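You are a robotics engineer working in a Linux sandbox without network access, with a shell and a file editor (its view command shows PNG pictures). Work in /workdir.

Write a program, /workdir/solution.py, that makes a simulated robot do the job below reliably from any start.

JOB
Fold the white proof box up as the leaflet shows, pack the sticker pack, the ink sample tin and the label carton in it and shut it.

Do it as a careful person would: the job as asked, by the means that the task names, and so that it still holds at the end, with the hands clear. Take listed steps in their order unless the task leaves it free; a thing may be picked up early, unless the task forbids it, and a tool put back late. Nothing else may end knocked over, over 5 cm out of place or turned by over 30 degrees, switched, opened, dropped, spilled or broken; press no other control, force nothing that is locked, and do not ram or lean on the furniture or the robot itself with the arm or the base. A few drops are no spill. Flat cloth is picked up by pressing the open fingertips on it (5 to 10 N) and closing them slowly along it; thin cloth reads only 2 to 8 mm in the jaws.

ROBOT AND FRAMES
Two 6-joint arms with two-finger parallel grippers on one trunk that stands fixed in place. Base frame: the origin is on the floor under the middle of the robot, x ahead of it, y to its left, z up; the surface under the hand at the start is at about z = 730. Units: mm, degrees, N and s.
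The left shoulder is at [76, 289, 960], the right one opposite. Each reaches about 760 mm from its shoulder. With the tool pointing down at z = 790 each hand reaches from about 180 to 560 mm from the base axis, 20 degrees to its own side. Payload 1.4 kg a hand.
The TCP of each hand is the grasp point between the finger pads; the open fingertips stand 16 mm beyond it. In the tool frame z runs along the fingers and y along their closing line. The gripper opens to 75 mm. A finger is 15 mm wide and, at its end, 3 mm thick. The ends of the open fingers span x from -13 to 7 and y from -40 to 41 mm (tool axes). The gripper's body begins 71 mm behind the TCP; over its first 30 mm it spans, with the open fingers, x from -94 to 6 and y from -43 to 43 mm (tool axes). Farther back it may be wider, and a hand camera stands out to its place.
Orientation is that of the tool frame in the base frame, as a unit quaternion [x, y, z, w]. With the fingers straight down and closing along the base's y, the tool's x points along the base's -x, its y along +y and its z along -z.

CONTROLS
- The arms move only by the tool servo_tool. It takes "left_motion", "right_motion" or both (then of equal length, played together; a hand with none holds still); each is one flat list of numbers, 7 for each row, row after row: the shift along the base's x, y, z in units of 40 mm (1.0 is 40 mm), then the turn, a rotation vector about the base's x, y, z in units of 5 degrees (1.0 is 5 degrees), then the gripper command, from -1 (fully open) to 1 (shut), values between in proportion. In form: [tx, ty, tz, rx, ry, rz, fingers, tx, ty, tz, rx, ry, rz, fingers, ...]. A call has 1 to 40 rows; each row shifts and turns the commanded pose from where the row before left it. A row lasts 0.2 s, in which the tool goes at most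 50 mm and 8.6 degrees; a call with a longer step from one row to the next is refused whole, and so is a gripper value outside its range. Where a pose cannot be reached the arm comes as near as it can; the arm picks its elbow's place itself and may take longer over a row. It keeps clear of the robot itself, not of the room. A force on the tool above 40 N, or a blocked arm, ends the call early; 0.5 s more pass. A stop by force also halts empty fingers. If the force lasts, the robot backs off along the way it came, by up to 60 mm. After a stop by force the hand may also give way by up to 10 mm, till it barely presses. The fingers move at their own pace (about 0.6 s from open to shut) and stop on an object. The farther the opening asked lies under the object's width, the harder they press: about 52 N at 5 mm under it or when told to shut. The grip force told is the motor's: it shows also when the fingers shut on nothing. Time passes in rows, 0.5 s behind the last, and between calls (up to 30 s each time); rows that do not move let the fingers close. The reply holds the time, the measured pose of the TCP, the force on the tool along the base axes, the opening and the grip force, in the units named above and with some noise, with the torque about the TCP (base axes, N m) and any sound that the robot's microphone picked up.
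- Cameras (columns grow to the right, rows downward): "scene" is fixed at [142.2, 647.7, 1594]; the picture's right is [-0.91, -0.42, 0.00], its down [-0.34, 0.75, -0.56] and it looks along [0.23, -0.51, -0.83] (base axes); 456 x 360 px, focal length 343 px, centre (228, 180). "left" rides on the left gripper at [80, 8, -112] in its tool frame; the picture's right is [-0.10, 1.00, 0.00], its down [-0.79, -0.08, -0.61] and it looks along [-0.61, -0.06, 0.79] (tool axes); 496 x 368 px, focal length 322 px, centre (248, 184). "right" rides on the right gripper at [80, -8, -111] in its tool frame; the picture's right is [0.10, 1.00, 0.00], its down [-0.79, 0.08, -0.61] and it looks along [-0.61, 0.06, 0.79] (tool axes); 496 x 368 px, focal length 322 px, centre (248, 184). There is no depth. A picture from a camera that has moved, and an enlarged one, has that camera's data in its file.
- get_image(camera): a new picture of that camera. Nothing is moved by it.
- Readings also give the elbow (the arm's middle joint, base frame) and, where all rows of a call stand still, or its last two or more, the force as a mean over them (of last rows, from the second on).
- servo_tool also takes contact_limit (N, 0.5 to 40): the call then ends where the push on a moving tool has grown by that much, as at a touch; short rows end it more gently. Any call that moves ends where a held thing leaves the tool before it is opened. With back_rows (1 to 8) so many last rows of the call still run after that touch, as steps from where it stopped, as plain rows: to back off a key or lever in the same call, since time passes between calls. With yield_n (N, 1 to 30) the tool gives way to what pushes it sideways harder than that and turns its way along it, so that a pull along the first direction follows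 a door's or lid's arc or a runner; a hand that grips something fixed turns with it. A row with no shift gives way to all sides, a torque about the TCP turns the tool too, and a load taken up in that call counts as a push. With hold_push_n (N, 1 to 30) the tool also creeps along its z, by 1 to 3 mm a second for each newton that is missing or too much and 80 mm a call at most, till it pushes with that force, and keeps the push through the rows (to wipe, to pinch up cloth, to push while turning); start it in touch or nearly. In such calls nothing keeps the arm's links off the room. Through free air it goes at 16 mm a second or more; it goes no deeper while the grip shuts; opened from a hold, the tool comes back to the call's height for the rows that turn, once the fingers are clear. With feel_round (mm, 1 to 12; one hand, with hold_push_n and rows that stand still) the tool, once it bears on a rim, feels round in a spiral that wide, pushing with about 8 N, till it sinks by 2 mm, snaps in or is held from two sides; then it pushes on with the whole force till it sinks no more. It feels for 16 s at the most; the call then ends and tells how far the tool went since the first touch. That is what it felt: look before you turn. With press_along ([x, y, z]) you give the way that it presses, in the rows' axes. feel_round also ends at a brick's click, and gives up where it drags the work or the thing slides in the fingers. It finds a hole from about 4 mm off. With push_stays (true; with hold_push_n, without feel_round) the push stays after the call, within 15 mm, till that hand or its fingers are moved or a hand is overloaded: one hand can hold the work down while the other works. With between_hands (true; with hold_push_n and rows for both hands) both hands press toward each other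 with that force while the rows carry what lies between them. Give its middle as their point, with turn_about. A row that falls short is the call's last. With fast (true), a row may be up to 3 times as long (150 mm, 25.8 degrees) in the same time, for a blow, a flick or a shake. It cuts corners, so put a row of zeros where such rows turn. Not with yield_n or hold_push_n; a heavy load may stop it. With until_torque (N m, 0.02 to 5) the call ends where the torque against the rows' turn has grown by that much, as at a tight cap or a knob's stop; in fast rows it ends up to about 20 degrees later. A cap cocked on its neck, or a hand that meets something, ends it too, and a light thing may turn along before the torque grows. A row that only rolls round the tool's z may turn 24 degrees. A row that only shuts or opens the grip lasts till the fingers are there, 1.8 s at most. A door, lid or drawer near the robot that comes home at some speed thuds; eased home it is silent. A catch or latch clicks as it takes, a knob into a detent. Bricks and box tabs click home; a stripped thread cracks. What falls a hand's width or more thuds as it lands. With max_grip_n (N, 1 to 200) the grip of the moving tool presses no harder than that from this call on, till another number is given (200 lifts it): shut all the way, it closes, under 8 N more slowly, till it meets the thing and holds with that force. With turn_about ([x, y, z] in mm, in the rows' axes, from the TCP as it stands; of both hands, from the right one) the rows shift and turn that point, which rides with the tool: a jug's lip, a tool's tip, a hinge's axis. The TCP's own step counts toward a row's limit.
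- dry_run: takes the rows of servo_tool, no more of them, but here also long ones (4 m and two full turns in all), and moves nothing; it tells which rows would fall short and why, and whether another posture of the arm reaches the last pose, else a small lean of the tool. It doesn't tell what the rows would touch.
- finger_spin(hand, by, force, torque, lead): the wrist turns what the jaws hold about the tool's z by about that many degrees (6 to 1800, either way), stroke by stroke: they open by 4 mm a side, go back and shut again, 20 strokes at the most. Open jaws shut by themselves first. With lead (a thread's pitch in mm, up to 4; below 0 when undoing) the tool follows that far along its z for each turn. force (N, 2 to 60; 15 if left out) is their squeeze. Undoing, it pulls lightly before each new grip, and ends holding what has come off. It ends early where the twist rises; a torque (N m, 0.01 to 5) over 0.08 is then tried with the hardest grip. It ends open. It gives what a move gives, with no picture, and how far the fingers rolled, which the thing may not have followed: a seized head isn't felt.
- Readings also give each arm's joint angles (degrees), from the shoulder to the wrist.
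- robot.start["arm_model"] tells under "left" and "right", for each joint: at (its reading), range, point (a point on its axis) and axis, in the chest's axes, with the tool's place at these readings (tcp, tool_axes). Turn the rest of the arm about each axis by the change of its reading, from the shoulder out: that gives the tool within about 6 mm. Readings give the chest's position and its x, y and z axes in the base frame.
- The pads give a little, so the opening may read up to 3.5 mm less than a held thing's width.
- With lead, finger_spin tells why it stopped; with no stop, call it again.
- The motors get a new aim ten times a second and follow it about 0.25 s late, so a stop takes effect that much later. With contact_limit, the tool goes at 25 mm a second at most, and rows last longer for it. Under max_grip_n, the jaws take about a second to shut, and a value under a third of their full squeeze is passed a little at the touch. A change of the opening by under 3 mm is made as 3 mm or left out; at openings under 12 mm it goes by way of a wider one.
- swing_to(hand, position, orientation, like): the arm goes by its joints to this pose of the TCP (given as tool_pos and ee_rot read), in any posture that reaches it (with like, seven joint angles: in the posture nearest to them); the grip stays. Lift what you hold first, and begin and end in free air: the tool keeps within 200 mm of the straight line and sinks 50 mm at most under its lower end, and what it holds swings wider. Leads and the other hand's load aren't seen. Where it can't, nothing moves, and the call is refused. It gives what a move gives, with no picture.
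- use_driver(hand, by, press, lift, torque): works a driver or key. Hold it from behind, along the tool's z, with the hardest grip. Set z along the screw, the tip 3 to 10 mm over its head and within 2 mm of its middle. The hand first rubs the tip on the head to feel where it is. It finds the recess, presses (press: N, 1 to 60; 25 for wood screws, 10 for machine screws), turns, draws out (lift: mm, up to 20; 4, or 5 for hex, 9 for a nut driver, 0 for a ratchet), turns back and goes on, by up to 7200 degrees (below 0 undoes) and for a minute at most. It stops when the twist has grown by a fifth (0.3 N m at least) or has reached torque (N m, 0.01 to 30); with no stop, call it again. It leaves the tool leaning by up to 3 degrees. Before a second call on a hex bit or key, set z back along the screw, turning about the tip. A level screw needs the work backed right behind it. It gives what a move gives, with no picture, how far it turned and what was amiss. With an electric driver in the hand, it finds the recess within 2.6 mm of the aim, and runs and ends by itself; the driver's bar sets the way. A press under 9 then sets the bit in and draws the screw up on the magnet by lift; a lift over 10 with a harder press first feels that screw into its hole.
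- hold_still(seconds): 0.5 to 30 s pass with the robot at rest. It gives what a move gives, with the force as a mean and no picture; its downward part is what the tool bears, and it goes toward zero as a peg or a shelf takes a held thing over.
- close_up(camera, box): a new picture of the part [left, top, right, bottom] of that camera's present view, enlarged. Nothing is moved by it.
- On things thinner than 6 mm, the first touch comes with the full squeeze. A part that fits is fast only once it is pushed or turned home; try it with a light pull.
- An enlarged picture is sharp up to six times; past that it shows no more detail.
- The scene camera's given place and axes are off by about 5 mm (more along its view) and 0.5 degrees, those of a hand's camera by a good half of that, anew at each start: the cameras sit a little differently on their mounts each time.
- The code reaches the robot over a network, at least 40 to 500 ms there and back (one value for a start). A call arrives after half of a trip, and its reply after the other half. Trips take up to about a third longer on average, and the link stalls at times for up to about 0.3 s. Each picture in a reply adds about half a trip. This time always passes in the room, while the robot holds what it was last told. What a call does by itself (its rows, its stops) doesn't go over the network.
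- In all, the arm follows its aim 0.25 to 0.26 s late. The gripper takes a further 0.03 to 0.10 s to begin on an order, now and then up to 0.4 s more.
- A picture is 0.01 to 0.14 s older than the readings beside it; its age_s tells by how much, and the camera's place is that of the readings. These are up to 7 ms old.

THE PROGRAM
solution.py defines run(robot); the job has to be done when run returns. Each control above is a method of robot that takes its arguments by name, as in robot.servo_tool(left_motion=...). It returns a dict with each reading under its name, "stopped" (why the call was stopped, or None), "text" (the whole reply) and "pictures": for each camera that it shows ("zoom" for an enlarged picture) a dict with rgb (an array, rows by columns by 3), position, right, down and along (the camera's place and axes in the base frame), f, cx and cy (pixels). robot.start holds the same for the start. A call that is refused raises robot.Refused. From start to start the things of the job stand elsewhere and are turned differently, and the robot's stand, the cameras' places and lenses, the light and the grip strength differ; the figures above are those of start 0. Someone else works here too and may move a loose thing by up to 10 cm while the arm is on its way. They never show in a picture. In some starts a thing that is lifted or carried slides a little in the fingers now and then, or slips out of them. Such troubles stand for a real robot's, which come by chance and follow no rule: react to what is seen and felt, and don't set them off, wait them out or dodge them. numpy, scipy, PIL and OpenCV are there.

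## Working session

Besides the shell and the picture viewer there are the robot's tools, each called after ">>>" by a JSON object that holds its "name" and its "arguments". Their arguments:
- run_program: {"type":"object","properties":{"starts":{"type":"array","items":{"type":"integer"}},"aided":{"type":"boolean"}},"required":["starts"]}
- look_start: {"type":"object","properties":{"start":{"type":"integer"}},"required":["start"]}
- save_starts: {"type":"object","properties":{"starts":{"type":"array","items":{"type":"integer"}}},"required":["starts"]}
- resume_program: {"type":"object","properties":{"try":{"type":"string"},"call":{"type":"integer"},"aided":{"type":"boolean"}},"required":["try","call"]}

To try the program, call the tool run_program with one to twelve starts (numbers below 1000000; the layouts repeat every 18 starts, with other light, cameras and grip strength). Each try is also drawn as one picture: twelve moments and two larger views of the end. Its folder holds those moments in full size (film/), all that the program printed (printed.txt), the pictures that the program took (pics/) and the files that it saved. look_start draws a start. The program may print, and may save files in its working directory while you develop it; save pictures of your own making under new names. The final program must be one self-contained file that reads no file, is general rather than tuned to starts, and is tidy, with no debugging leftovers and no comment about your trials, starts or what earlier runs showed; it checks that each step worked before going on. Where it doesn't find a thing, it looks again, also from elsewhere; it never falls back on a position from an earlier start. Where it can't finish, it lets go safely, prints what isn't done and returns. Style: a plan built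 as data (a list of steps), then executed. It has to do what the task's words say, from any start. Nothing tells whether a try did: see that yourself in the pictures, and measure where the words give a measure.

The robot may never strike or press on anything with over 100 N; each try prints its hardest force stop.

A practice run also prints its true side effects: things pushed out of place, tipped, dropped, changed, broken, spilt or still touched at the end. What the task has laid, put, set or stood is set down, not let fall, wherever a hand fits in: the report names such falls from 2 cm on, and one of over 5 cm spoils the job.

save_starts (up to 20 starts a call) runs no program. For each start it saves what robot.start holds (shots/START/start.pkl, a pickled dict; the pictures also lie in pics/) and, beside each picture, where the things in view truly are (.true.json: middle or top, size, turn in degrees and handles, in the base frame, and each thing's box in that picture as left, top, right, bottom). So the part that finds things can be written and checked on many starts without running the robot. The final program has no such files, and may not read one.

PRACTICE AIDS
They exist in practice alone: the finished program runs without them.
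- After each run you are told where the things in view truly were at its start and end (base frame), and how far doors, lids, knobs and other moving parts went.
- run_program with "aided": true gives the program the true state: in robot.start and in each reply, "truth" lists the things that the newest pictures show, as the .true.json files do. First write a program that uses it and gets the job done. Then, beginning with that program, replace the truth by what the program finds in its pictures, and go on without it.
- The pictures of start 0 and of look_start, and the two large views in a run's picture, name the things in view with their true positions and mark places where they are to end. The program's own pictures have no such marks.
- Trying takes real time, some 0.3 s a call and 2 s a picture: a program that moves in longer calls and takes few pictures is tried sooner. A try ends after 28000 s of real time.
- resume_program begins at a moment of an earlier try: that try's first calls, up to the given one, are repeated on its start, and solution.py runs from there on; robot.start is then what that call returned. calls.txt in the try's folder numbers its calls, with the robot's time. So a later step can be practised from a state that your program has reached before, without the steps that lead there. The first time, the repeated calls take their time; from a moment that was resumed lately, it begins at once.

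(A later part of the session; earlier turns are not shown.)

```bash
cd /workdir; ls -R runs/002_start10 | head -50; python3 -c "
from PIL import Image
import glob
for f in sorted(glob.glob('runs/002_start10/pics/*.png')): print(f, Image.open(f).size)
"; cat runs/002_start10/calls.txt
```

```text
runs/002_start10:
calls.txt
film
film.png
pics
printed.txt
solution.py

runs/002_start10/film:
00_0s.png
01_0s.png
02_0s.png
03_0s.png
04_0s.png
05_0s.png
06_1s.png
07_1s.png
08_1s.png
09_1s.png
10_1s.png
11_1s.png

runs/002_start10/pics:
000_left.json
000_left.png
000_right.json
000_right.png
000_scene.json
000_scene.png
001_zoom.json
001_zoom.png
002_zoom.json
002_zoom.png
003_zoom.json
003_zoom.png
004_zoom.json
004_zoom.png
005_zoom.json
005_zoom.png
006_zoom.json
006_zoom.png
runs/002_start10/pics/000_left.png (496, 368)
runs/002_start10/pics/000_right.png (496, 368)
runs/002_start10/pics/000_scene.png (456, 360)
runs/002_start10/pics/001_zoom.png (456, 360)
runs/002_start10/pics/002_zoom.png (456, 360)
runs/002_start10/pics/003_zoom.png (456, 360)
runs/002_start10/pics/004_zoom.png (456, 360)
runs/002_start10/pics/005_zoom.png (456, 360)
runs/002_start10/pics/006_zoom.png (456, 360)
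1 0.1 s close_up
2 0.2 s close_up
3 0.3 s close_up
4 0.3 s close_up
5 0.4 s close_up
6 0.5 s close_up
```

```bash
cd /workdir; python3 -c "
from PIL import Image
W=Image.new('RGB',(456*2,360*3))
for i,j in enumerate([2,3,4,5,6,1]):
    W.paste(Image.open(f'runs/002_start10/pics/00{j}_zoom.png'),((i%2)*456,(i//2)*360))
W.resize((456*3,540*3),Image.LANCZOS).save('/tmp/m.png')
"
```

```text
(no output)
```

View /tmp/m.png

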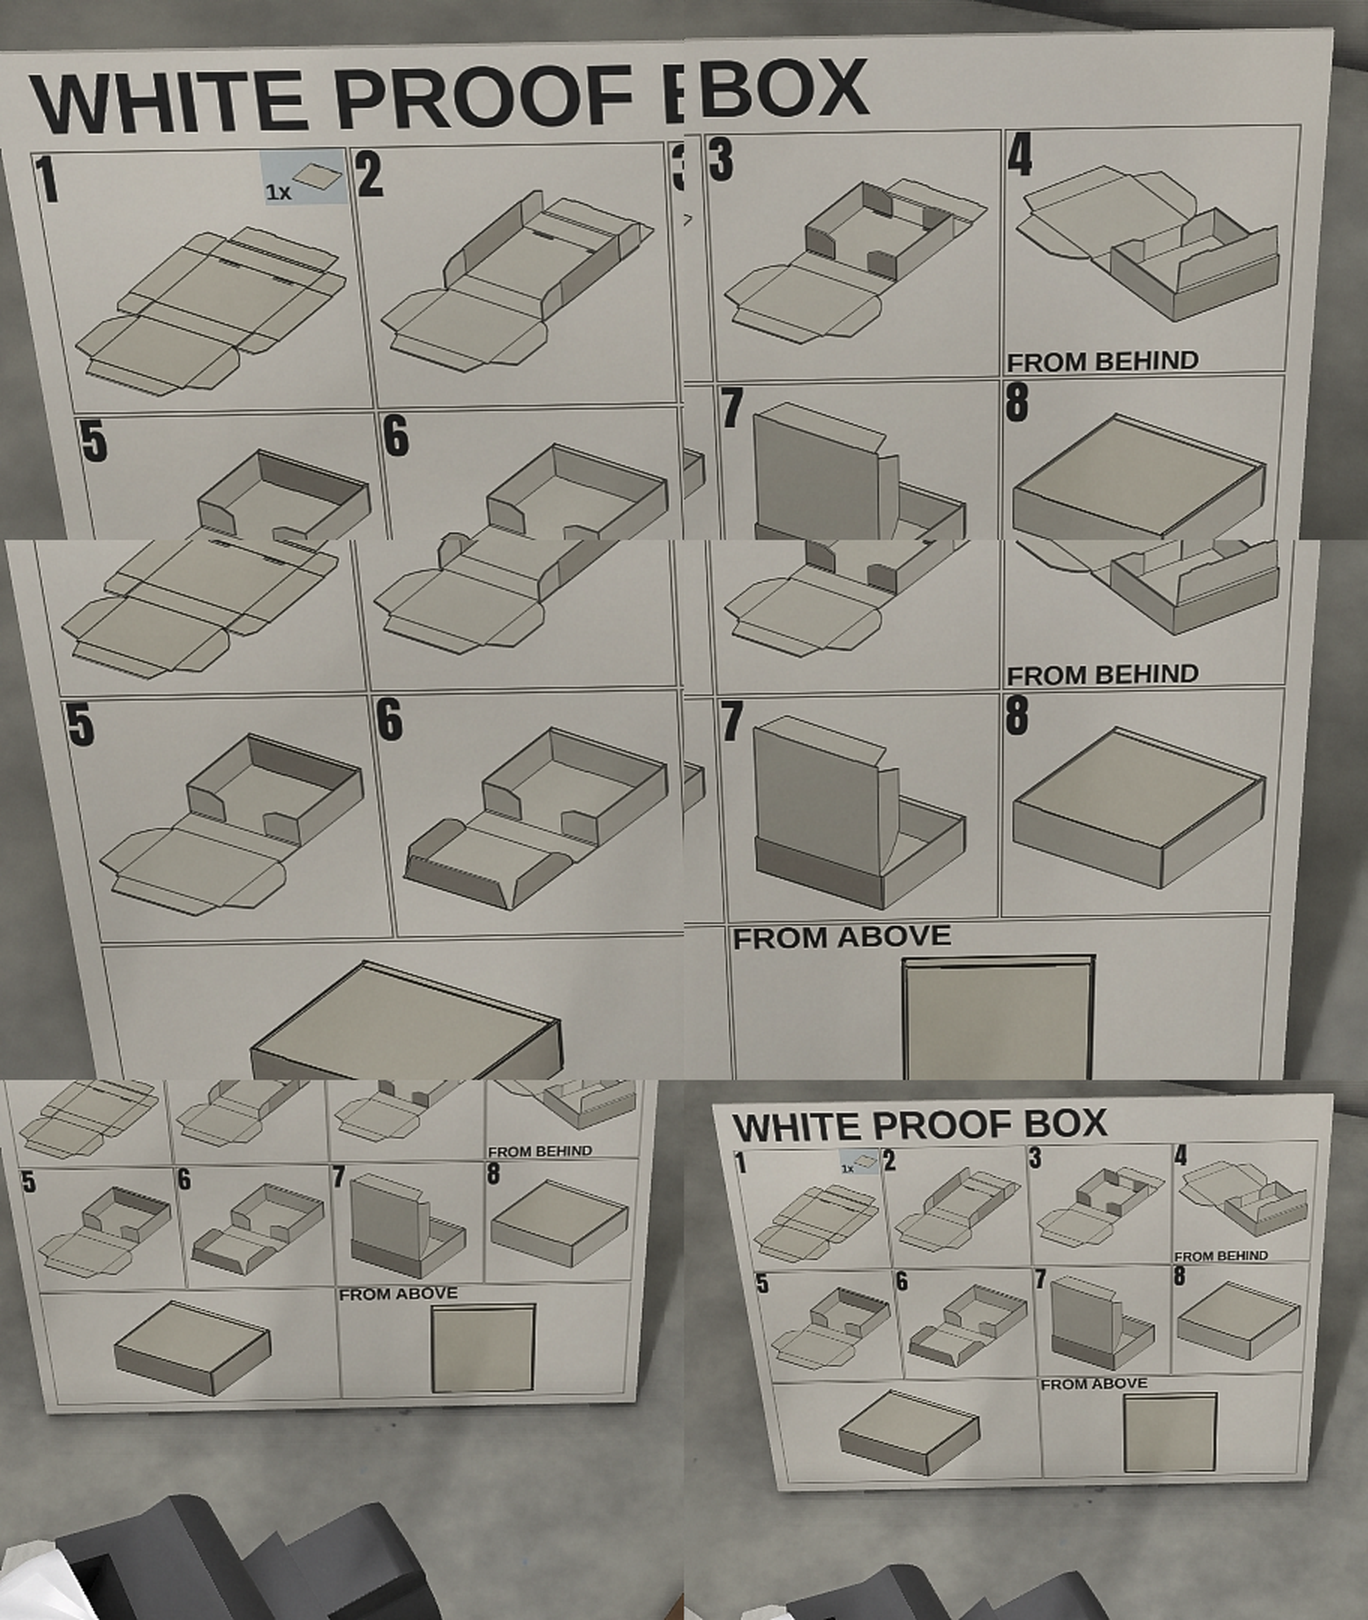

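```bash
cd /workdir; python3 - <<'E'
import json,pickle,numpy as np,collections
acc=collections.defaultdict(lambda: collections.defaultdict(list))
for s in range(18):
    th={}
    for c in ['scene','left','right']:
        for t in json.load(open(f'shots/{s}/pics/000_{c}.true.json'))['things']:
            th[t['name']]=t
    b=th['white proof box']; 
    # refine yaw from pivots
    a=np.radians(b['yaw'])
    if 'white proof box inner wall' in th and 'white proof box back wall' in th:
        d=np.array(th['white proof box back wall']['centre'])-th['white proof box inner wall']['centre']; a=np.arctan2(d[1],d[0])-np.pi/2
    R=np.array([[np.cos(a),-np.sin(a),0],[np.sin(a),np.cos(a),0],[0,0,1]]); o=np.array(b['centre'])*[1,1,0]
    for n,t in th.items():
        if n.startswith('white'):
            for k in ['centre','pivot','top']:
                if k in t: acc[n][k].append(R.T@(t[k]-o))
            if 'handles' in t: acc[n]['handle'].append(R.T@(t['handles'][0]-o))
            if 'axis' in t: acc[n]['axis'].append(R.T@t['axis']); acc[n]['so'].append(t['shut_open']); acc[n]['now'].append([t['now']])
np.set_printoptions(precision=1,suppress=True)
for n,d in acc.items():
    print(n,len(list(d.values())[0]),{k:np.mean(v,0).round(1).tolist() for k,v in d.items()})
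E
```

```text
white proof box 18 {'centre': [0.0, 0.0, 731.0]}
white proof box inside 18 {'top': [0.0, 1.6, 733.0]}
white proof box left front ear 16 {'centre': [-116.4, -112.5, 731.0], 'pivot': [-117.1, -83.2, 731.0], 'handle': [-106.5, -135.2, 731.0], 'axis': [-1.0, -0.0, 0.0], 'so': [90.0, 0.0], 'now': [0.0]}
white proof box left side 18 {'centre': [-116.7, -0.2, 731.0], 'pivot': [-91.5, -0.1, 731.0], 'axis': [-0.0, 1.0, 0.0], 'so': [90.0, 0.0], 'now': [0.0]}
white proof box front wall 18 {'centre': [-0.1, -112.0, 731.0], 'pivot': [-0.0, -86.7, 731.0], 'axis': [-1.0, -0.0, 0.0], 'so': [90.0, 0.0], 'now': [0.0]}
white proof box wall top 18 {'centre': [-0.0, -140.2, 731.0], 'pivot': [-0.1, -136.7, 731.0], 'axis': [-1.0, -0.0, 0.0], 'so': [90.0, 0.0], 'now': [0.0]}
white proof box inner wall 18 {'centre': [-0.0, -168.2, 731.0], 'pivot': [0.0, -143.4, 731.0], 'handle': [0.0, -184.8, 731.0], 'axis': [-1.0, -0.0, 0.0], 'so': [90.0, 0.0], 'now': [0.0]}
white proof box left back ear 18 {'centre': [-116.3, 111.1, 731.0], 'pivot': [-117.1, 83.1, 731.0], 'handle': [-106.5, 132.7, 731.0], 'axis': [1.0, 0.0, 0.0], 'so': [90.0, 0.0], 'now': [0.0]}
white proof box back wall 18 {'centre': [-0.0, 111.8, 731.0], 'pivot': [0.0, 86.5, 731.0], 'axis': [1.0, 0.0, 0.0], 'so': [90.0, 0.0], 'now': [0.0]}
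white proof box right front ear 17 {'centre': [116.6, -112.7, 731.0], 'pivot': [117.3, -83.2, 731.0], 'handle': [112.3, -135.2, 731.0], 'axis': [-1.0, -0.0, 0.0], 'so': [90.0, 0.0], 'now': [0.0]}
white proof box right side 17 {'centre': [116.6, 0.1, 731.0], 'pivot': [91.5, 0.1, 731.0], 'axis': [0.0, -1.0, 0.0], 'so': [90.0, 0.0], 'now': [0.0]}
white proof box right back ear 12 {'centre': [116.5, 111.2, 731.0], 'pivot': [117.4, 83.2, 731.0], 'handle': [112.3, 132.7, 731.0], 'axis': [1.0, 0.0, 0.0], 'so': [90.0, 0.0], 'now': [0.0]}
white proof box left lid wing 7 {'centre': [-106.5, 221.4, 731.0], 'pivot': [-86.8, 218.2, 731.0], 'handle': [-120.6, 233.1, 731.0], 'axis': [-0.0, 1.0, 0.0], 'so': [90.0, 0.0], 'now': [0.0]}
white proof box lid 4 {'centre': [0.4, 217.9, 731.0], 'pivot': [0.0, 136.4, 731.0], 'axis': [1.0, 0.0, 0.0], 'so': [90.0, 0.0], 'now': [0.0]}
white proof box lid flap 1 {'centre': [0.8, 319.5, 731.0], 'pivot': [1.1, 299.5, 731.0], 'handle': [0.8, 333.1, 731.0], 'axis': [1.0, 0.0, 0.0], 'so': [90.0, 0.0], 'now': [0.0]}
```

>>> {"name": "look_start", "arguments": {"start": 9}}

```text
time: 0.0
left_tool_pos: [268.3, 45.2, 944.0]
left_ee_rot: [0.003, 1.0, 0.005, -0.002]
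left_contact_force: [-0.6, 0.1, -0.9]
left_wrist_torque: [-0.04, -0.05, -0.01]
left_gripper_width: 75.0
left_gripper_force: 0.1
left_joint angles: [45.5, 19.9, 0.0, 89.4, 71.3, 90.3, 45.2]
left_elbow: [137.1, 221.9, 1208.1]
right_tool_pos: [324.4, -224.4, 1006.7]
right_ee_rot: [0.001, 1.0, 0.004, 0.001]
right_contact_force: [1.4, -0.7, 0.0]
right_wrist_torque: [-0.03, 0.04, 0.04]
right_gripper_width: 75.0
right_gripper_force: 0.0
right_joint angles: [13.6, 10.0, 0.0, 87.6, 82.2, 89.6, 13.7]
right_elbow: [124.1, -284.9, 1220.0]
chest position: [-0.2, 0.2, 960.2]
chest axes: [[1.0, -0.0004, 0.0], [0.0004, 1.0, 0.0], [0.0, 0.0, 1.0]]
pictures: runs/003_start9/pics/000_scene.png, runs/003_start9/pics/000_right.png, runs/003_start9/pics/000_left.png
```

```bash
cd /workdir; pip list 2>/dev/null | head -40; which gcc g++ cc; python3 -c "
from PIL import Image
W=Image.new('RGB',(496*3,368*3))
k=0
for s in [0,3,4,7,12,17,8,9,15]:
    W.paste(Image.open(f'shots/{s}/pics/000_left.png'),((k%3)*496,(k//3)*368)); k+=1
W.save('/tmp/m.png')
"
cat > solution.py <<'E'
def run(robot):
    robot.close_up(camera="scene", box=[40,10,200,180])
    robot.close_up(camera="scene", box=[70,80,170,180])
    robot.close_up(camera="scene", box=[80,150,240,280])
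    r=robot.servo_tool(left_motion=[0,0,0,0,0,0,1]*3)
    print({k:v for k,v in r.items() if k!='pictures'}, list(r['pictures']))
    robot.close_up(camera="scene", box=[70,80,170,180])
    r=robot.servo_tool(left_motion=[0,0,0,0,0,3,-1]*6)
    print(r['text'], list(r['pictures']))
    robot.close_up(camera="scene", box=[40,10,200,180])
    r=robot.get_image(camera='left')
    print({k:v for k,v in r.items() if k!='pictures'}, list(r['pictures']))
    r=robot.hold_still(seconds=0.5)
    print({k:v for k,v in r.items() if k!='pictures'}, list(r['pictures']))
    r=robot.dry_run(left_motion=[10,0,0,0,0,0,1, 10,0,0,0,0,0,1])
    print(r)
E
```

```text
which: no gcc in (/usr/local/sbin:/usr/local/bin:/usr/sbin:/usr/bin:/sbin:/bin)
which: no g++ in (/usr/local/sbin:/usr/local/bin:/usr/sbin:/usr/bin:/sbin:/bin)
which: no cc in (/usr/local/sbin:/usr/local/bin:/usr/sbin:/usr/bin:/sbin:/bin)
```

>>> {"name": "run_program", "arguments": {"starts": [4], "aided": true}}

```text
start 4: the program ran to its end; ended at 5 s after 10 calls; force stops 0; side effects: none; picture: runs/004_start4/film.png
truly, at the start (base frame, mm): white proof box middle [451.0, 147.0, 731.0], turned -10.0 degrees; sticker pack middle [724.0, -247.0, 749.0], turned 71.0 degrees; white proof box inside top [451.0, 149.0, 733.0], turned -10.0 degrees; ink sample tin middle [645.0, -210.0, 753.0], turned 68.0 degrees; label carton middle [558.0, -185.0, 752.0], turned 64.0 degrees; white proof box left front ear middle [317.0, 56.0, 731.0], turned to -0.0 degrees (shut 90.0, open 0.0); white proof box left side middle [336.0, 167.0, 731.0], turned to 0.0 degrees (shut 90.0, open 0.0); white proof box front wall middle [432.0, 37.0, 731.0], turned to -0.0 degrees (shut 90.0, open 0.0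); white proof box wall top middle [427.0, 9.0, 731.0], turned to -0.0 degrees (shut 90.0, open 0.0); white proof box inner wall middle [422.0, -19.0, 731.0], turned to -0.0 degrees (shut 90.0, open 0.0); white proof box left back ear middle [355.0, 277.0, 731.0], turned to 0.0 degrees (shut 90.0, open 0.0); white proof box back wall middle [470.0, 257.0, 731.0], turned to -0.0 degrees (shut 90.0, open 0.0); white proof box right front ear middle [546.0, 16.0, 731.0], turned to -0.0 degrees (shut 90.0, open 0.0); white proof box right side middle [566.0, 127.0, 731.0], turned to 0.0 degrees (shut 90.0, open 0.0); white proof box left lid wing middle [384.0, 384.0, 731.0], turned to 0.0 degrees (shut 90.0, open 0.0); white proof box lid middle [489.0, 362.0, 731.0], turned to 0.0 degrees (shut 90.0, open 0.0)
truly, at the end (base frame, mm): white proof box middle [451.0, 147.0, 731.0], turned -10.0 degrees; sticker pack middle [724.0, -247.0, 749.0], turned 71.0 degrees; white proof box inside top [451.0, 149.0, 733.0], turned -10.0 degrees; ink sample tin middle [645.0, -210.0, 753.0], turned 68.0 degrees; label carton middle [558.0, -185.0, 752.0], turned 64.0 degrees; white proof box left front ear middle [317.0, 56.0, 731.0], turned to -0.0 degrees (shut 90.0, open 0.0); white proof box left side middle [336.0, 167.0, 731.0], turned to 0.0 degrees (shut 90.0, open 0.0); white proof box front wall middle [432.0, 37.0, 731.0], turned to -0.0 degrees (shut 90.0, open 0.0); white proof box wall top middle [427.0, 9.0, 731.0], turned to -0.0 degrees (shut 90.0, open 0.0); white proof box inner wall middle [422.0, -19.0, 731.0], turned to -0.0 degrees (shut 90.0, open 0.0); white proof box left back ear middle [355.0, 277.0, 731.0], turned to 0.0 degrees (shut 90.0, open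 0.0); white proof box back wall middle [470.0, 257.0, 731.0], turned to -0.0 degrees (shut 90.0, open 0.0); white proof box right side middle [566.0, 127.0, 731.0], turned to 0.0 degrees (shut 90.0, open 0.0); white proof box left lid wing middle [384.0, 384.0, 731.0], turned to 0.0 degrees (shut 90.0, open 0.0); white proof box lid middle [489.0, 362.0, 731.0], turned to 0.0 degrees (shut 90.0, open 0.0); white proof box right back ear middle [585.0, 236.0, 731.0], turned to 0.0 degrees (shut 90.0, open 0.0)
truly, parts that move: white proof box left front ear turns from 90 (shut) to 0 (open) degrees: -0 at the start, -0 to -0 on the way, -0 at the end; white proof box left side turns from 90 (shut) to 0 (open) degrees: 0 at the start, 0 to 0 on the way, 0 at the end; white proof box front wall turns from 90 (shut) to 0 (open) degrees: -0 at the start, -0 to -0 on the way, -0 at the end; white proof box wall top turns from 90 (shut) to 0 (open) degrees: -0 at the start, -0 to -0 on the way, -0 at the end; white proof box inner wall turns from 90 (shut) to 0 (open) degrees: -0 at the start, -0 to -0 on the way, -0 at the end; white proof box left back ear turns from 90 (shut) to 0 (open) degrees: 0 at the start, 0 to 0 on the way, 0 at the end; white proof box back wall turns from 90 (shut) to 0 (open) degrees: -0 at the start, -0 to -0 on the way, -0 at the end; white proof box right front ear turns from 90 (shut) to 0 (open) degrees: -0 at the start, -0 to -0 on the way, -0 at the end
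, 'size': [52.0, 52.0, 28.0], 'yaw': 68.0, 'tilt': 0, 'foot_top_z': [739.0, 767.0]}, {'name': 'label carton', 'centre': [558.0, -185.0, 752.0], 'size': [75.0, 45.0, 26.0], 'yaw': 64.0, 'tilt': 0, 'foot_top_z': [739.0, 765.0]}, {'name': 'white proof box left front ear', 'centre': [317.0, 56.0, 731.0], 'handles': [[323.0, 32.0, 731.0]], 'moves': 'turns', 'axis': [-0.98, 0.17, 0.0], 'pivot': [321.0, 85.0, 731.0], 'now': -0.0, 'shut_open': [90.0, 0.0]}, {'name': 'white proof box left side', 'centre': [336.0, 167.0, 731.0], 'moves': 'turns', 'axis': [0.17, 0.98, 0.0], 'pivot': [361.0, 163.0, 731.0], 'now': 0.0, 'shut_open': [90.0, 0.0]}, {'name': 'white proof box front wall', 'centre': [432.0, 37.0, 731.0], 'moves': 'turns', 'axis': [-0.98, 0.17, 0.0], 'pivot': [436.0, 62.0, 731.0], 'now': -0.0, 'shut_open': [90.0, 0.0]}, {'name': 'white proof box wall top', 'centre': [427.0, 9.0, 731.0], 'moves': 'turns', 'axis': [-0.98, 0.17, 0.0], 'pivot': [427.0, 12.0, 731.0], 'now': -0.0, 'shut_open': [90.0, 0.0]}, {'name': 'white proof box inner wall', 'centre': [422.0, -19.0, 731.0], 'handles': [[419.0, -35.0, 731.0]], 'moves': 'turns', 'axis': [-0.98, 0.17, 0.0], 'pivot': [426.0, 6.0, 731.0], 'now': -0.0, 'shut_open': [90.0, 0.0]}, {'name': 'white proof box left back ear', 'centre': [355.0, 277.0, 731.0], 'handles': [[369.0, 296.0, 731.0]], 'moves': 'turns', 'axis': [0.98, -0.17, 0.0], 'pivot': [350.0, 249.0, 731.0], 'now': 0.0, 'shut_open': [90.0, 0.0]}, {'name': 'white proof box back wall', 'centre': [470.0, 257.0, 731.0], 'moves': 'turns', 'axis': [0.98, -0.17, 0.0], 'pivot': [466.0, 232.0, 731.0], 'now': -0.0, 'shut_open': [90.0, 0.0]}, {'name': 'white proof box right side', 'centre': [566.0, 127.0, 731.0], 'moves': 'turns', 'axis': [-0.17, -0.98, 0.0], 'pivot': [541.0, 131.0, 731.0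], 'now': 0.0, 'shut_open': [90.0, 0.0]}, {'name': 'white proof box left lid wing', 'centre': [384.0, 384.0, 731.0], 'handles': [[372.0, 397.0, 731.0]], 'moves': 'turns', 'axis': [0.17, 0.98, 0.0], 'pivot': [403.0, 377.0, 731.0], 'now': 0.0, 'shut_open': [90.0, 0.0]}, {'name': 'white proof box lid', 'centre': [489.0, 362.0, 731.0], 'moves': 'turns', 'axis': [0.98, -0.17, 0.0], 'pivot': [474.0, 282.0, 731.0], 'now': 0.0, 'shut_open': [90.0, 0.0]}, {'name': 'white proof box right back ear', 'centre': [585.0, 236.0, 731.0], 'handles': [[584.0, 258.0, 731.0]], 'moves': 'turns', 'axis': [0.98, -0.17, 0.0], 'pivot': [581.0, 209.0, 731.0], 'now': 0.0, 'shut_open': [90.0, 0.0]}], 'pictures': {}}
```

View /tmp/m.png

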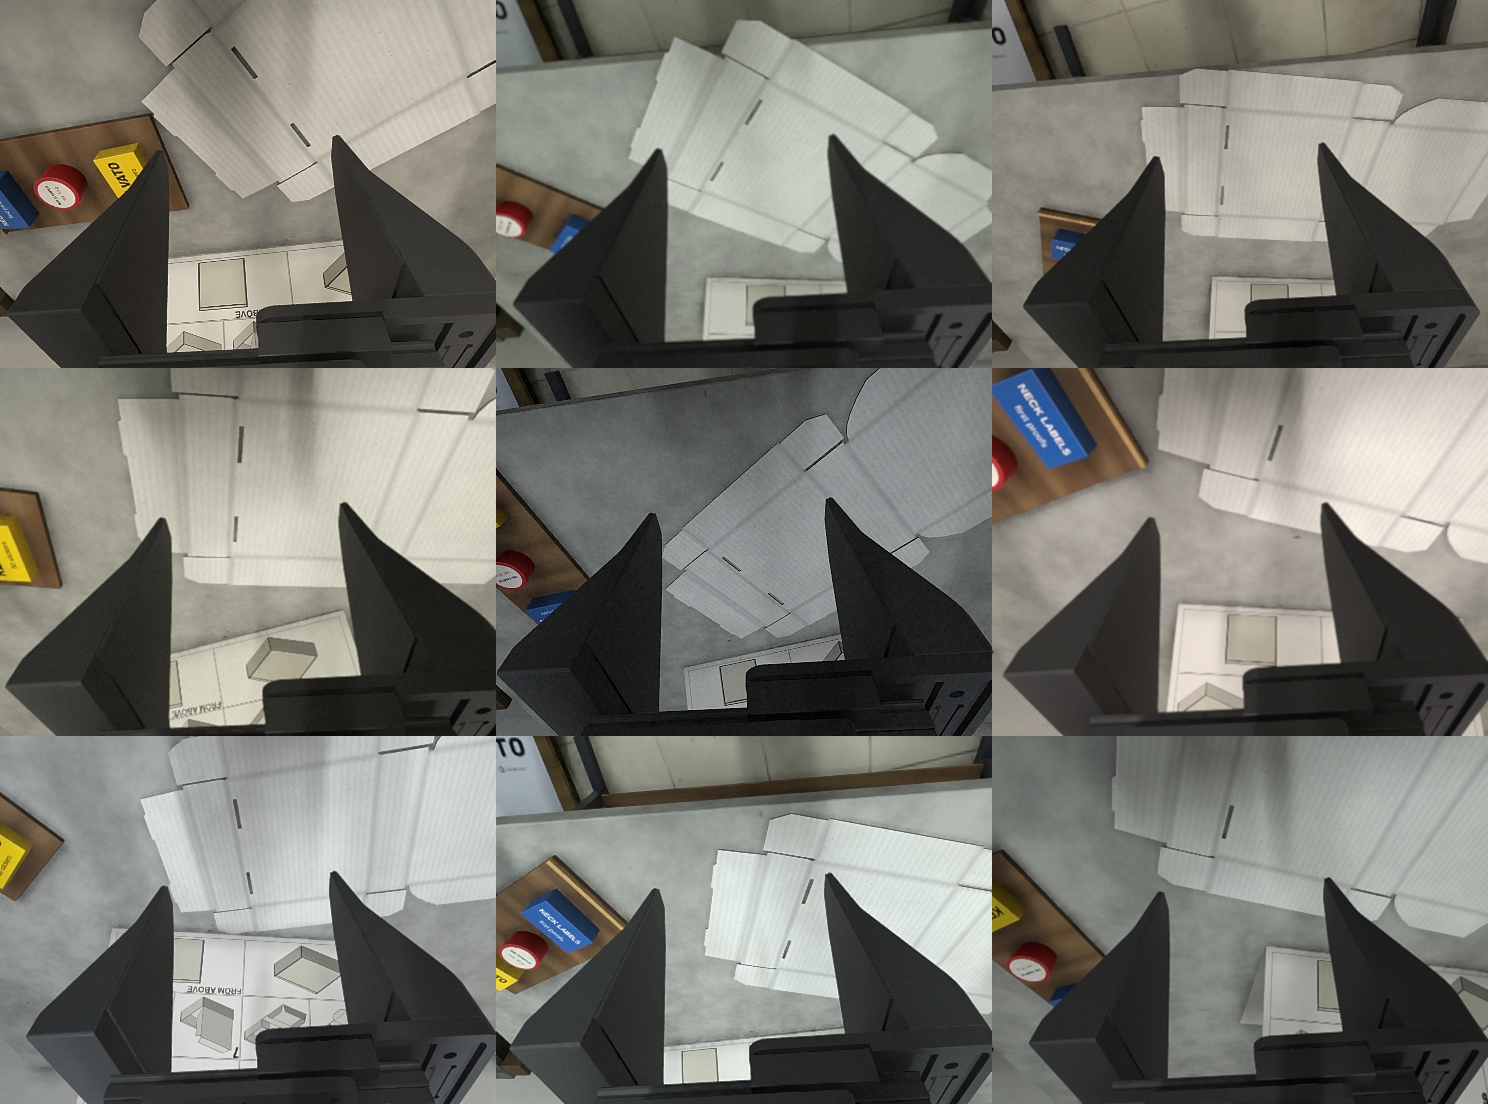

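```bash
cd /workdir; cut -c1-900 runs/004_start4/printed.txt | head -40; cat runs/004_start4/calls.txt; ls runs/004_start4/pics; python3 -c "
from PIL import Image
import glob
fs=sorted(glob.glob('runs/004_start4/pics/*zoom.png'))
W=Image.new('RGB',(456*3,360*2))
for i,f in enumerate(fs):
    W.paste(Image.open(f),((i%3)*456,(i//3)*360))
W.save('/tmp/m.png')
"; python3 -c "
import importlib
for m in ['numpy','scipy','cv2','PIL','matplotlib','numba','torch','skimage','sklearn']:
    try: print(m, importlib.import_module(m).__version__)
    except Exception as e: print(m,'no')
"
```

```text
{'stopped': None, 'text': "time: 1.8\nleft_tool_pos: [260.3, 84.9, 1012.6]\nleft_ee_rot: [0.0, 1.0, -0.008, 0.003]\nleft_contact_force: [-0.8, 0.1, 0.1]\nleft_mean force: [0.06, 0.09, -0.03]\nleft_wrist_torque: [-0.01, -0.02, -0.01]\nleft_gripper_width: 0.0\nleft_gripper_force: 45.8\nleft_joint angles: [41.2, 11.4, 0.0, 84.5, 83.3, 89.5, 41.2]\nleft_elbow: [114.1, 251.8, 1218.8]\nright_tool_pos: [313.4, -539.7, 946.8]\nright_ee_rot: [0.003, 1.0, -0.006, 0.003]\nright_contact_force: [-0.1, 0.7, 0.4]\nright_mean force: [0.08, 0.15, 0.14]\nright_wrist_torque: [0.0, 0.01, 0.01]\nright_gripper_width: 75.0\nright_gripper_force: 0.1\nright_joint angles: [-38.7, 24.1, 0.0, 82.8, 72.4, 90.4, -38.4]\nright_elbow: [160.0, -380.0, 1201.0]\nleft joints allow a turn about the tool's z of: [170.0, -70.0]\nchest position: [0.1, 0.0, 960.1]\nchest axes: [[1.0, 0.0, 0.0], [0.0, 1.0, 0.0], [0.0, 0.0, 1.0]]
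time: 3.7
left_tool_pos: [260.5, 85.1, 1012.3]
left_ee_rot: [-0.627, 0.779, -0.003, 0.003]
left_contact_force: [0.2, -0.4, 1.4]
left_wrist_torque: [-0.03, 0.02, 0.0]
left_gripper_width: 75.0
left_gripper_force: 0.2
left_joint angles: [39.4, -0.2, 0.0, 97.5, 82.3, 90.2, 117.1]
left_elbow: [75.1, 288.1, 1223.9]
left hand out of reach, approached as far as the arm can: row 6 (row 6: joint 6 at its end (1 is at the shoulder); short by 2.0 mm and 12.0 degrees)
right_tool_pos: [313.4, -539.7, 946.8]
right_ee_rot: [0.003, 1.0, -0.006, 0.003]
right_contact_force: [-0.3, 0.2, 0.0]
right_wrist_torque: [-0.02, -0.02, 0.0]
right_gripper_width: 75.0
right_gripper_force: 0.0
right_joint angles: [-38.7, 24.1, 0.0, 82.8, 72.4, 90.4, -38.4]
right_elbow: [160.0, -380.0, 1201.0]
left joints allow a turn about the tool's z of: [250.0, 0.0]
chest position: [0.1, 0.0, 960.1]
chest axes: [[1.0, 0.0, 0.0], [0.0, 1.0, 0.0], [0.0, 0.0, 1.0]] []
{'stopped': None, 'text': 'taken', 'taken': '', 'truth': [{'name': 'white proof box', 'centre': [451.0, 147.0, 731.0], 'size': [183.0, 173.0, 3.0], 'yaw': -10.0, 'tilt': 0, 'foot_top_z': [730.0, 733.0]}, {'name': 'sticker pack', 'centre': [724.0, -247.0, 749.0], 'size': [80.0, 50.0, 20.0], 'yaw': 71.0, 'tilt': 0, 'foot_top_z': [739.0, 759.0]}, {'name': 'white proof box inside', 'top': [451.0, 149.0, 733.0], 'size': [156.0, 136.0], 'yaw': -10.0}, {'name': 'ink sample tin', 'centre': [645.0, -210.0, 753.0], 'size': [52.0, 52.0, 28.0], 'yaw': 68.0, 'tilt': 0, 'foot_top_z': [739.0, 767.0]}, {'name': 'label carton', 'centre': [558.0, -185.0, 752.0], 'size': [75.0, 45.0, 26.0], 'yaw': 64.0, 'tilt': 0, 'foot_top_z': [739.0, 765.0]}, {'name': 'white proof box left front ear', 'centre': [317.0, 56.0, 731.0], 'handles': [[323.0, 32.0, 731.0]], 'moves': 'turns', 'axis':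 [-0.98, 0.17, 0.0], 'pivot':
{'stopped': None, 'text': 'time: 5.0\nleft_tool_pos: [261.2, 85.6, 1012.3]\nleft_ee_rot: [-0.629, 0.778, -0.003, 0.003]\nleft_contact_force: [-0.3, -0.3, 0.3]\nleft_mean force: [0.47, -0.31, 0.48]\nleft_wrist_torque: [0.0, 0.01, -0.01]\nleft_gripper_width: 75.0\nleft_gripper_force: 0.0\nleft_joint angles: [39.2, -0.3, 0.0, 97.5, 82.3, 90.2, 117.1]\nleft_elbow: [75.1, 288.1, 1223.9]\nright_tool_pos: [313.4, -539.7, 946.8]\nright_ee_rot: [0.003, 1.0, -0.006, 0.003]\nright_contact_force: [-0.7, -0.6, -0.5]\nright_mean force: [0.05, 0.22, 0.36]\nright_wrist_torque: [-0.02, -0.01, -0.01]\nright_gripper_width: 75.0\nright_gripper_force: 0.0\nright_joint angles: [-38.7, 24.1, 0.0, 82.8, 72.4, 90.4, -38.4]\nright_elbow: [160.0, -380.0, 1201.0]\nchest position: [0.1, 0.0, 960.1]\nchest axes: [[1.0, 0.0, 0.0], [0.0, 1.0, 0.0], [0.0, 0.0, 1.0]]', 'time': 5.0, 'left_tool_pos': [261.2, 85.6, 1012.3],
{'stopped': None, 'text': 'left hand would fall short: row 1, 2 (row 1: joint 4 at its end (1 is at the shoulder); short by 263.0 mm and 0.0 degrees; no clear posture reaches the last pose from here)', 'left hand would fall short': 'row 1, 2 (row 1: joint 4 at its end (1 is at the shoulder); short by 263.0 mm and 0.0 degrees; no clear posture reaches the last pose from here)', 'truth': [{'name': 'white proof box', 'centre': [451.0, 147.0, 731.0], 'size': [183.0, 173.0, 3.0], 'yaw': -10.0, 'tilt': 0, 'foot_top_z': [730.0, 733.0]}, {'name': 'sticker pack', 'centre': [724.0, -247.0, 749.0], 'size': [80.0, 50.0, 20.0], 'yaw': 71.0, 'tilt': 0, 'foot_top_z': [739.0, 759.0]}, {'name': 'white proof box inside', 'top': [451.0, 149.0, 733.0], 'size': [156.0, 136.0], 'yaw': -10.0}, {'name': 'ink sample tin', 'centre': [645.0, -210.0, 753.0], 'size': [52.0, 52.0, 28.0],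 'yaw': 68.0, 'tilt': 0, 'foot
1 0.1 s close_up
2 0.1 s close_up
3 0.2 s close_up
4 1.8 s servo_tool
5 1.9 s close_up
6 3.7 s servo_tool
7 3.8 s close_up
8 3.9 s get_image
9 5.0 s hold_still
10 5.0 s dry_run
000_left.json
000_left.png
000_right.json
000_right.png
000_scene.json
000_scene.png
001_zoom.json
001_zoom.png
002_zoom.json
002_zoom.png
003_zoom.json
003_zoom.png
005_zoom.json
005_zoom.png
007_zoom.json
007_zoom.png
008_left.json
008_left.png
numpy 2.3.5
scipy 1.16.1
cv2 4.12.0
PIL 12.3.0
matplotlib no
numba no
torch no
skimage no
sklearn no
```

View /tmp/m.png

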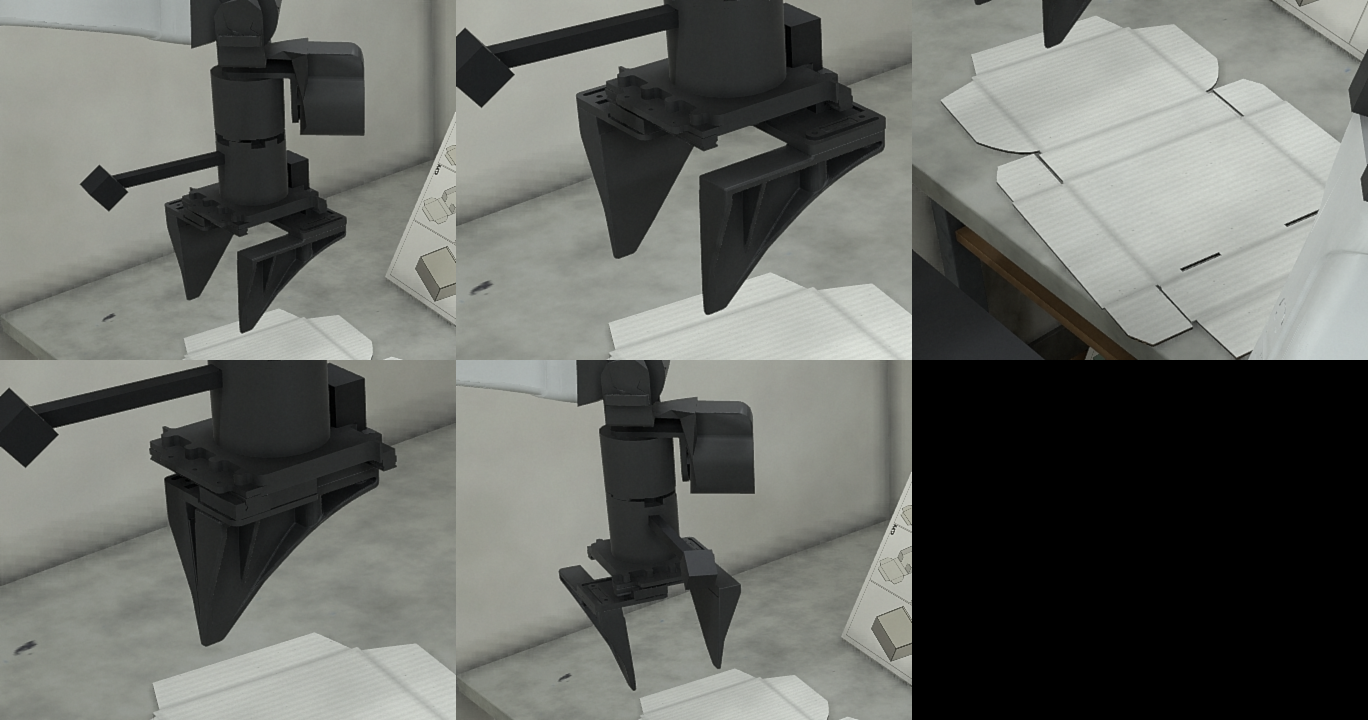

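```bash
mkdir -p /workdir/dev; cd /workdir; cat > dev/base.py <<'E'
import numpy as np, json, pickle
from scipy.spatial.transform import Rotation as Rot
np.set_printoptions(precision=1,suppress=True,linewidth=200)
LOG=open('log.txt','w')
def log(*a): print(*a,file=LOG,flush=True)
DOWN=np.diag([-1.,1,-1])
def rv(x,y,z): return Rot.from_rotvec(np.radians([x,y,z])).as_matrix()
def rvec(R): return np.degrees(Rot.from_matrix(R).as_rotvec())
class Dev:
    def __init__(s,robot):
        s.r=robot; s.last=dict(robot.start); s.cmd={h:s.pose(h) for h in ('left','right')}; s.g={'left':-1,'right':-1}; s.n=0; s.rec=[]
    def pose(s,h): return np.array(s.last[h+'_tool_pos']),Rot.from_quat(s.last[h+'_ee_rot']).as_matrix()
    def rows(s,h,p,R,g,n):
        p0,R0=s.cmd[h]
        d=(p-p0)/40/n; w=rvec(R@R0.T)/5/n
        return list(np.tile(np.r_[d,w,g],n))
    def go(s,h,p=None,R=None,g=None,n=None,v=30,**k):
        p0,R0=s.cmd[h]
        p=p0 if p is None else np.array(p,float); R=R0 if R is None else R
        if g is not None: s.g[h]=g
        if n is None: n=int(max(1,np.ceil(np.linalg.norm(p-p0)/v),np.ceil(np.linalg.norm(rvec(R@R0.T))/7)))
        r=s.r.servo_tool(**{h+'_motion':s.rows(h,p,R,s.g[h],n)},**k)
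        s.cmd[h]=(p,R); s.last.update(r); s.show(h,r); return r
    def show(s,h,r):
        p,R=s.pose(h); pc,Rc=s.cmd[h]
        extra=[l for l in r['text'].split('\n') if not l.startswith(('time','left_','right_','chest','left joints allow','right joints allow'))]
        log(h[0],'t',r.get('time'),'cmd',pc,'err',p-pc,rvec(R@Rc.T),'F',r[h+'_contact_force'],'w',r[h+'_gripper_width'],r['stopped'] or '',*extra)
    def pic(s,c,box=None):
        r=s.r.get_image(camera=c) if box is None else s.r.close_up(camera=c,box=box)
        if 'truth' in r: s.last['truth']=r['truth']
        p=list(r['pictures'].values())[0]
        s.rec.append(dict(cam=c,box=box,pic=p,state={k:v for k,v in s.last.items() if k not in('pictures',)}))
        return p
    def save(s): pickle.dump(s.rec,open('rec.pkl','wb'))
E
cat > solution.py <<'E'
import sys,os
sys.path.insert(0,'/workdir/dev')
from base import *
def run(robot):
    log(os.getcwd())
    d=Dev(robot)
    d.go('left',[330,140,900],DOWN)
    for i in range(6): d.go('left',d.cmd['left'][0]+[2,0,0])
    for i in range(6): d.go('left',d.cmd['left'][0]+[0,2,0])
    for i in range(6): d.go('left',d.cmd['left'][0]+[0,0,-2])
    for i in range(3): d.go('left')
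    d.pic('left')
    d.go('left',[300,250,1000]); d.pic('left')
    d.go('left',[330,300,850]); d.pic('left')
    d.go('left',[330,100,850],rv(0,30,0)@DOWN); d.pic('left')
    d.go('left',[330,100,850],rv(0,-30,0)@DOWN); d.pic('left')
    d.go('left',[380,140,950],rv(0,37,0)@DOWN); d.pic('left')
    d.go('left',[380,350,950],rv(0,37,0)@DOWN); d.pic('left')
    d.go('left',[380,140,790],DOWN,g=1); d.pic('left')
    d.go('left',[380,140,760])
    for i in range(12): d.go('left',d.cmd['left'][0]+[0,0,-3])
    d.pic('left')
    d.go('left',[380,140,800])
    d.go('left',[200,600,1000],rv(0,0,60)@DOWN)
    d.pic('scene')
    d.pic('scene',[30,140,140,227]);d.pic('scene',[30,190,140,277]);d.pic('scene',[130,160,240,247]);d.pic('scene',[130,200,240,287]); d.pic('scene',[20,130,250,311])
    d.save()
E
```

```text
(no output)
```

>>> {"name": "run_program", "arguments": {"starts": [10], "aided": true}}

```text
start 10: the program ran to its end; ended at 49 s after 59 calls; force stops 1, the hardest at 40 N; side effects: none; picture: runs/005_start10/film.png
truly, at the start (base frame, mm): white proof box middle [382.0, 142.0, 731.0], turned 3.0 degrees; sticker pack middle [514.0, -198.0, 749.0], turned 161.0 degrees; white proof box inside top [382.0, 144.0, 733.0], turned 3.0 degrees; ink sample tin middle [476.0, -277.0, 753.0], turned 158.0 degrees; label carton middle [450.0, -364.0, 752.0], turned 154.0 degrees; white proof box left front ear middle [272.0, 23.0, 731.0], turned to -0.0 degrees (shut 90.0, open 0.0); white proof box left side middle [265.0, 135.0, 731.0], turned to -0.0 degrees (shut 90.0, open 0.0); white proof box front wall middle [389.0, 31.0, 731.0], turned to -0.0 degrees (shut 90.0, open 0.0); white proof box wall top middle [390.0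, 3.0, 731.0], turned to -0.0 degrees (shut 90.0, open 0.0); white proof box inner wall middle [392.0, -25.0, 731.0], turned to -0.0 degrees (shut 90.0, open 0.0); white proof box left back ear middle [259.0, 246.0, 731.0], turned to 0.0 degrees (shut 90.0, open 0.0); white proof box right front ear middle [505.0, 37.0, 731.0], turned to -0.0 degrees (shut 90.0, open 0.0); white proof box back wall middle [375.0, 254.0, 731.0], turned to -0.0 degrees (shut 90.0, open 0.0); white proof box right side middle [498.0, 150.0, 731.0], turned to 0.0 degrees (shut 90.0, open 0.0); white proof box right back ear middle [491.0, 261.0, 731.0], turned to 0.0 degrees (shut 90.0, open 0.0); white proof box left lid wing middle [262.0, 357.0, 731.0], turned to 0.0 degrees (shut 90.0, open 0.0)
truly, at the end (base frame, mm): white proof box middle [382.0, 142.0, 732.0], turned 3.0 degrees; sticker pack middle [514.0, -198.0, 749.0], turned 161.0 degrees; white proof box inside top [382.0, 144.0, 733.0], turned 3.0 degrees; ink sample tin middle [476.0, -277.0, 753.0], turned 158.0 degrees; label carton middle [450.0, -364.0, 752.0], turned 154.0 degrees; white proof box lid flap middle [363.0, 462.0, 731.0], turned to 0.0 degrees (shut 90.0, open 0.0); white proof box left lid wing middle [262.0, 357.0, 732.0], turned to -0.0 degrees (shut 90.0, open 0.0); white proof box lid middle [369.0, 360.0, 732.0], turned to -0.0 degrees (shut 90.0, open 0.0); white proof box left back ear middle [259.0, 246.0, 732.0], turned to 0.0 degrees (shut 90.0, open 0.0); proofs board middle [479.0, -284.0, 737.0], turned 158.0 degrees
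truly, parts that move: white proof box left front ear turns from 90 (shut) to 0 (open) degrees: -0 at the start, -0 to -0 on the way, 0 at the end; white proof box left side turns from 90 (shut) to 0 (open) degrees: -0 at the start, -0 to -0 on the way, 0 at the end; white proof box front wall turns from 90 (shut) to 0 (open) degrees: -0 at the start, -0 to -0 on the way, 0 at the end; white proof box wall top turns from 90 (shut) to 0 (open) degrees: -0 at the start, -0 to -0 on the way, -0 at the end; white proof box inner wall turns from 90 (shut) to 0 (open) degrees: -0 at the start, -0 to -0 on the way, -0 at the end; white proof box left back ear turns from 90 (shut) to 0 (open) degrees: 0 at the start, 0 to 0 on the way, 0 at the end; white proof box right front ear turns from 90 (shut) to 0 (open) degrees: -0 at the start, -0 to -0 on the way, 0 at the end; white proof box back wall turns from 90 (shut) to 0 (open) degrees: -0 at the start, -0 to -0 on the way, 0 at the end
```

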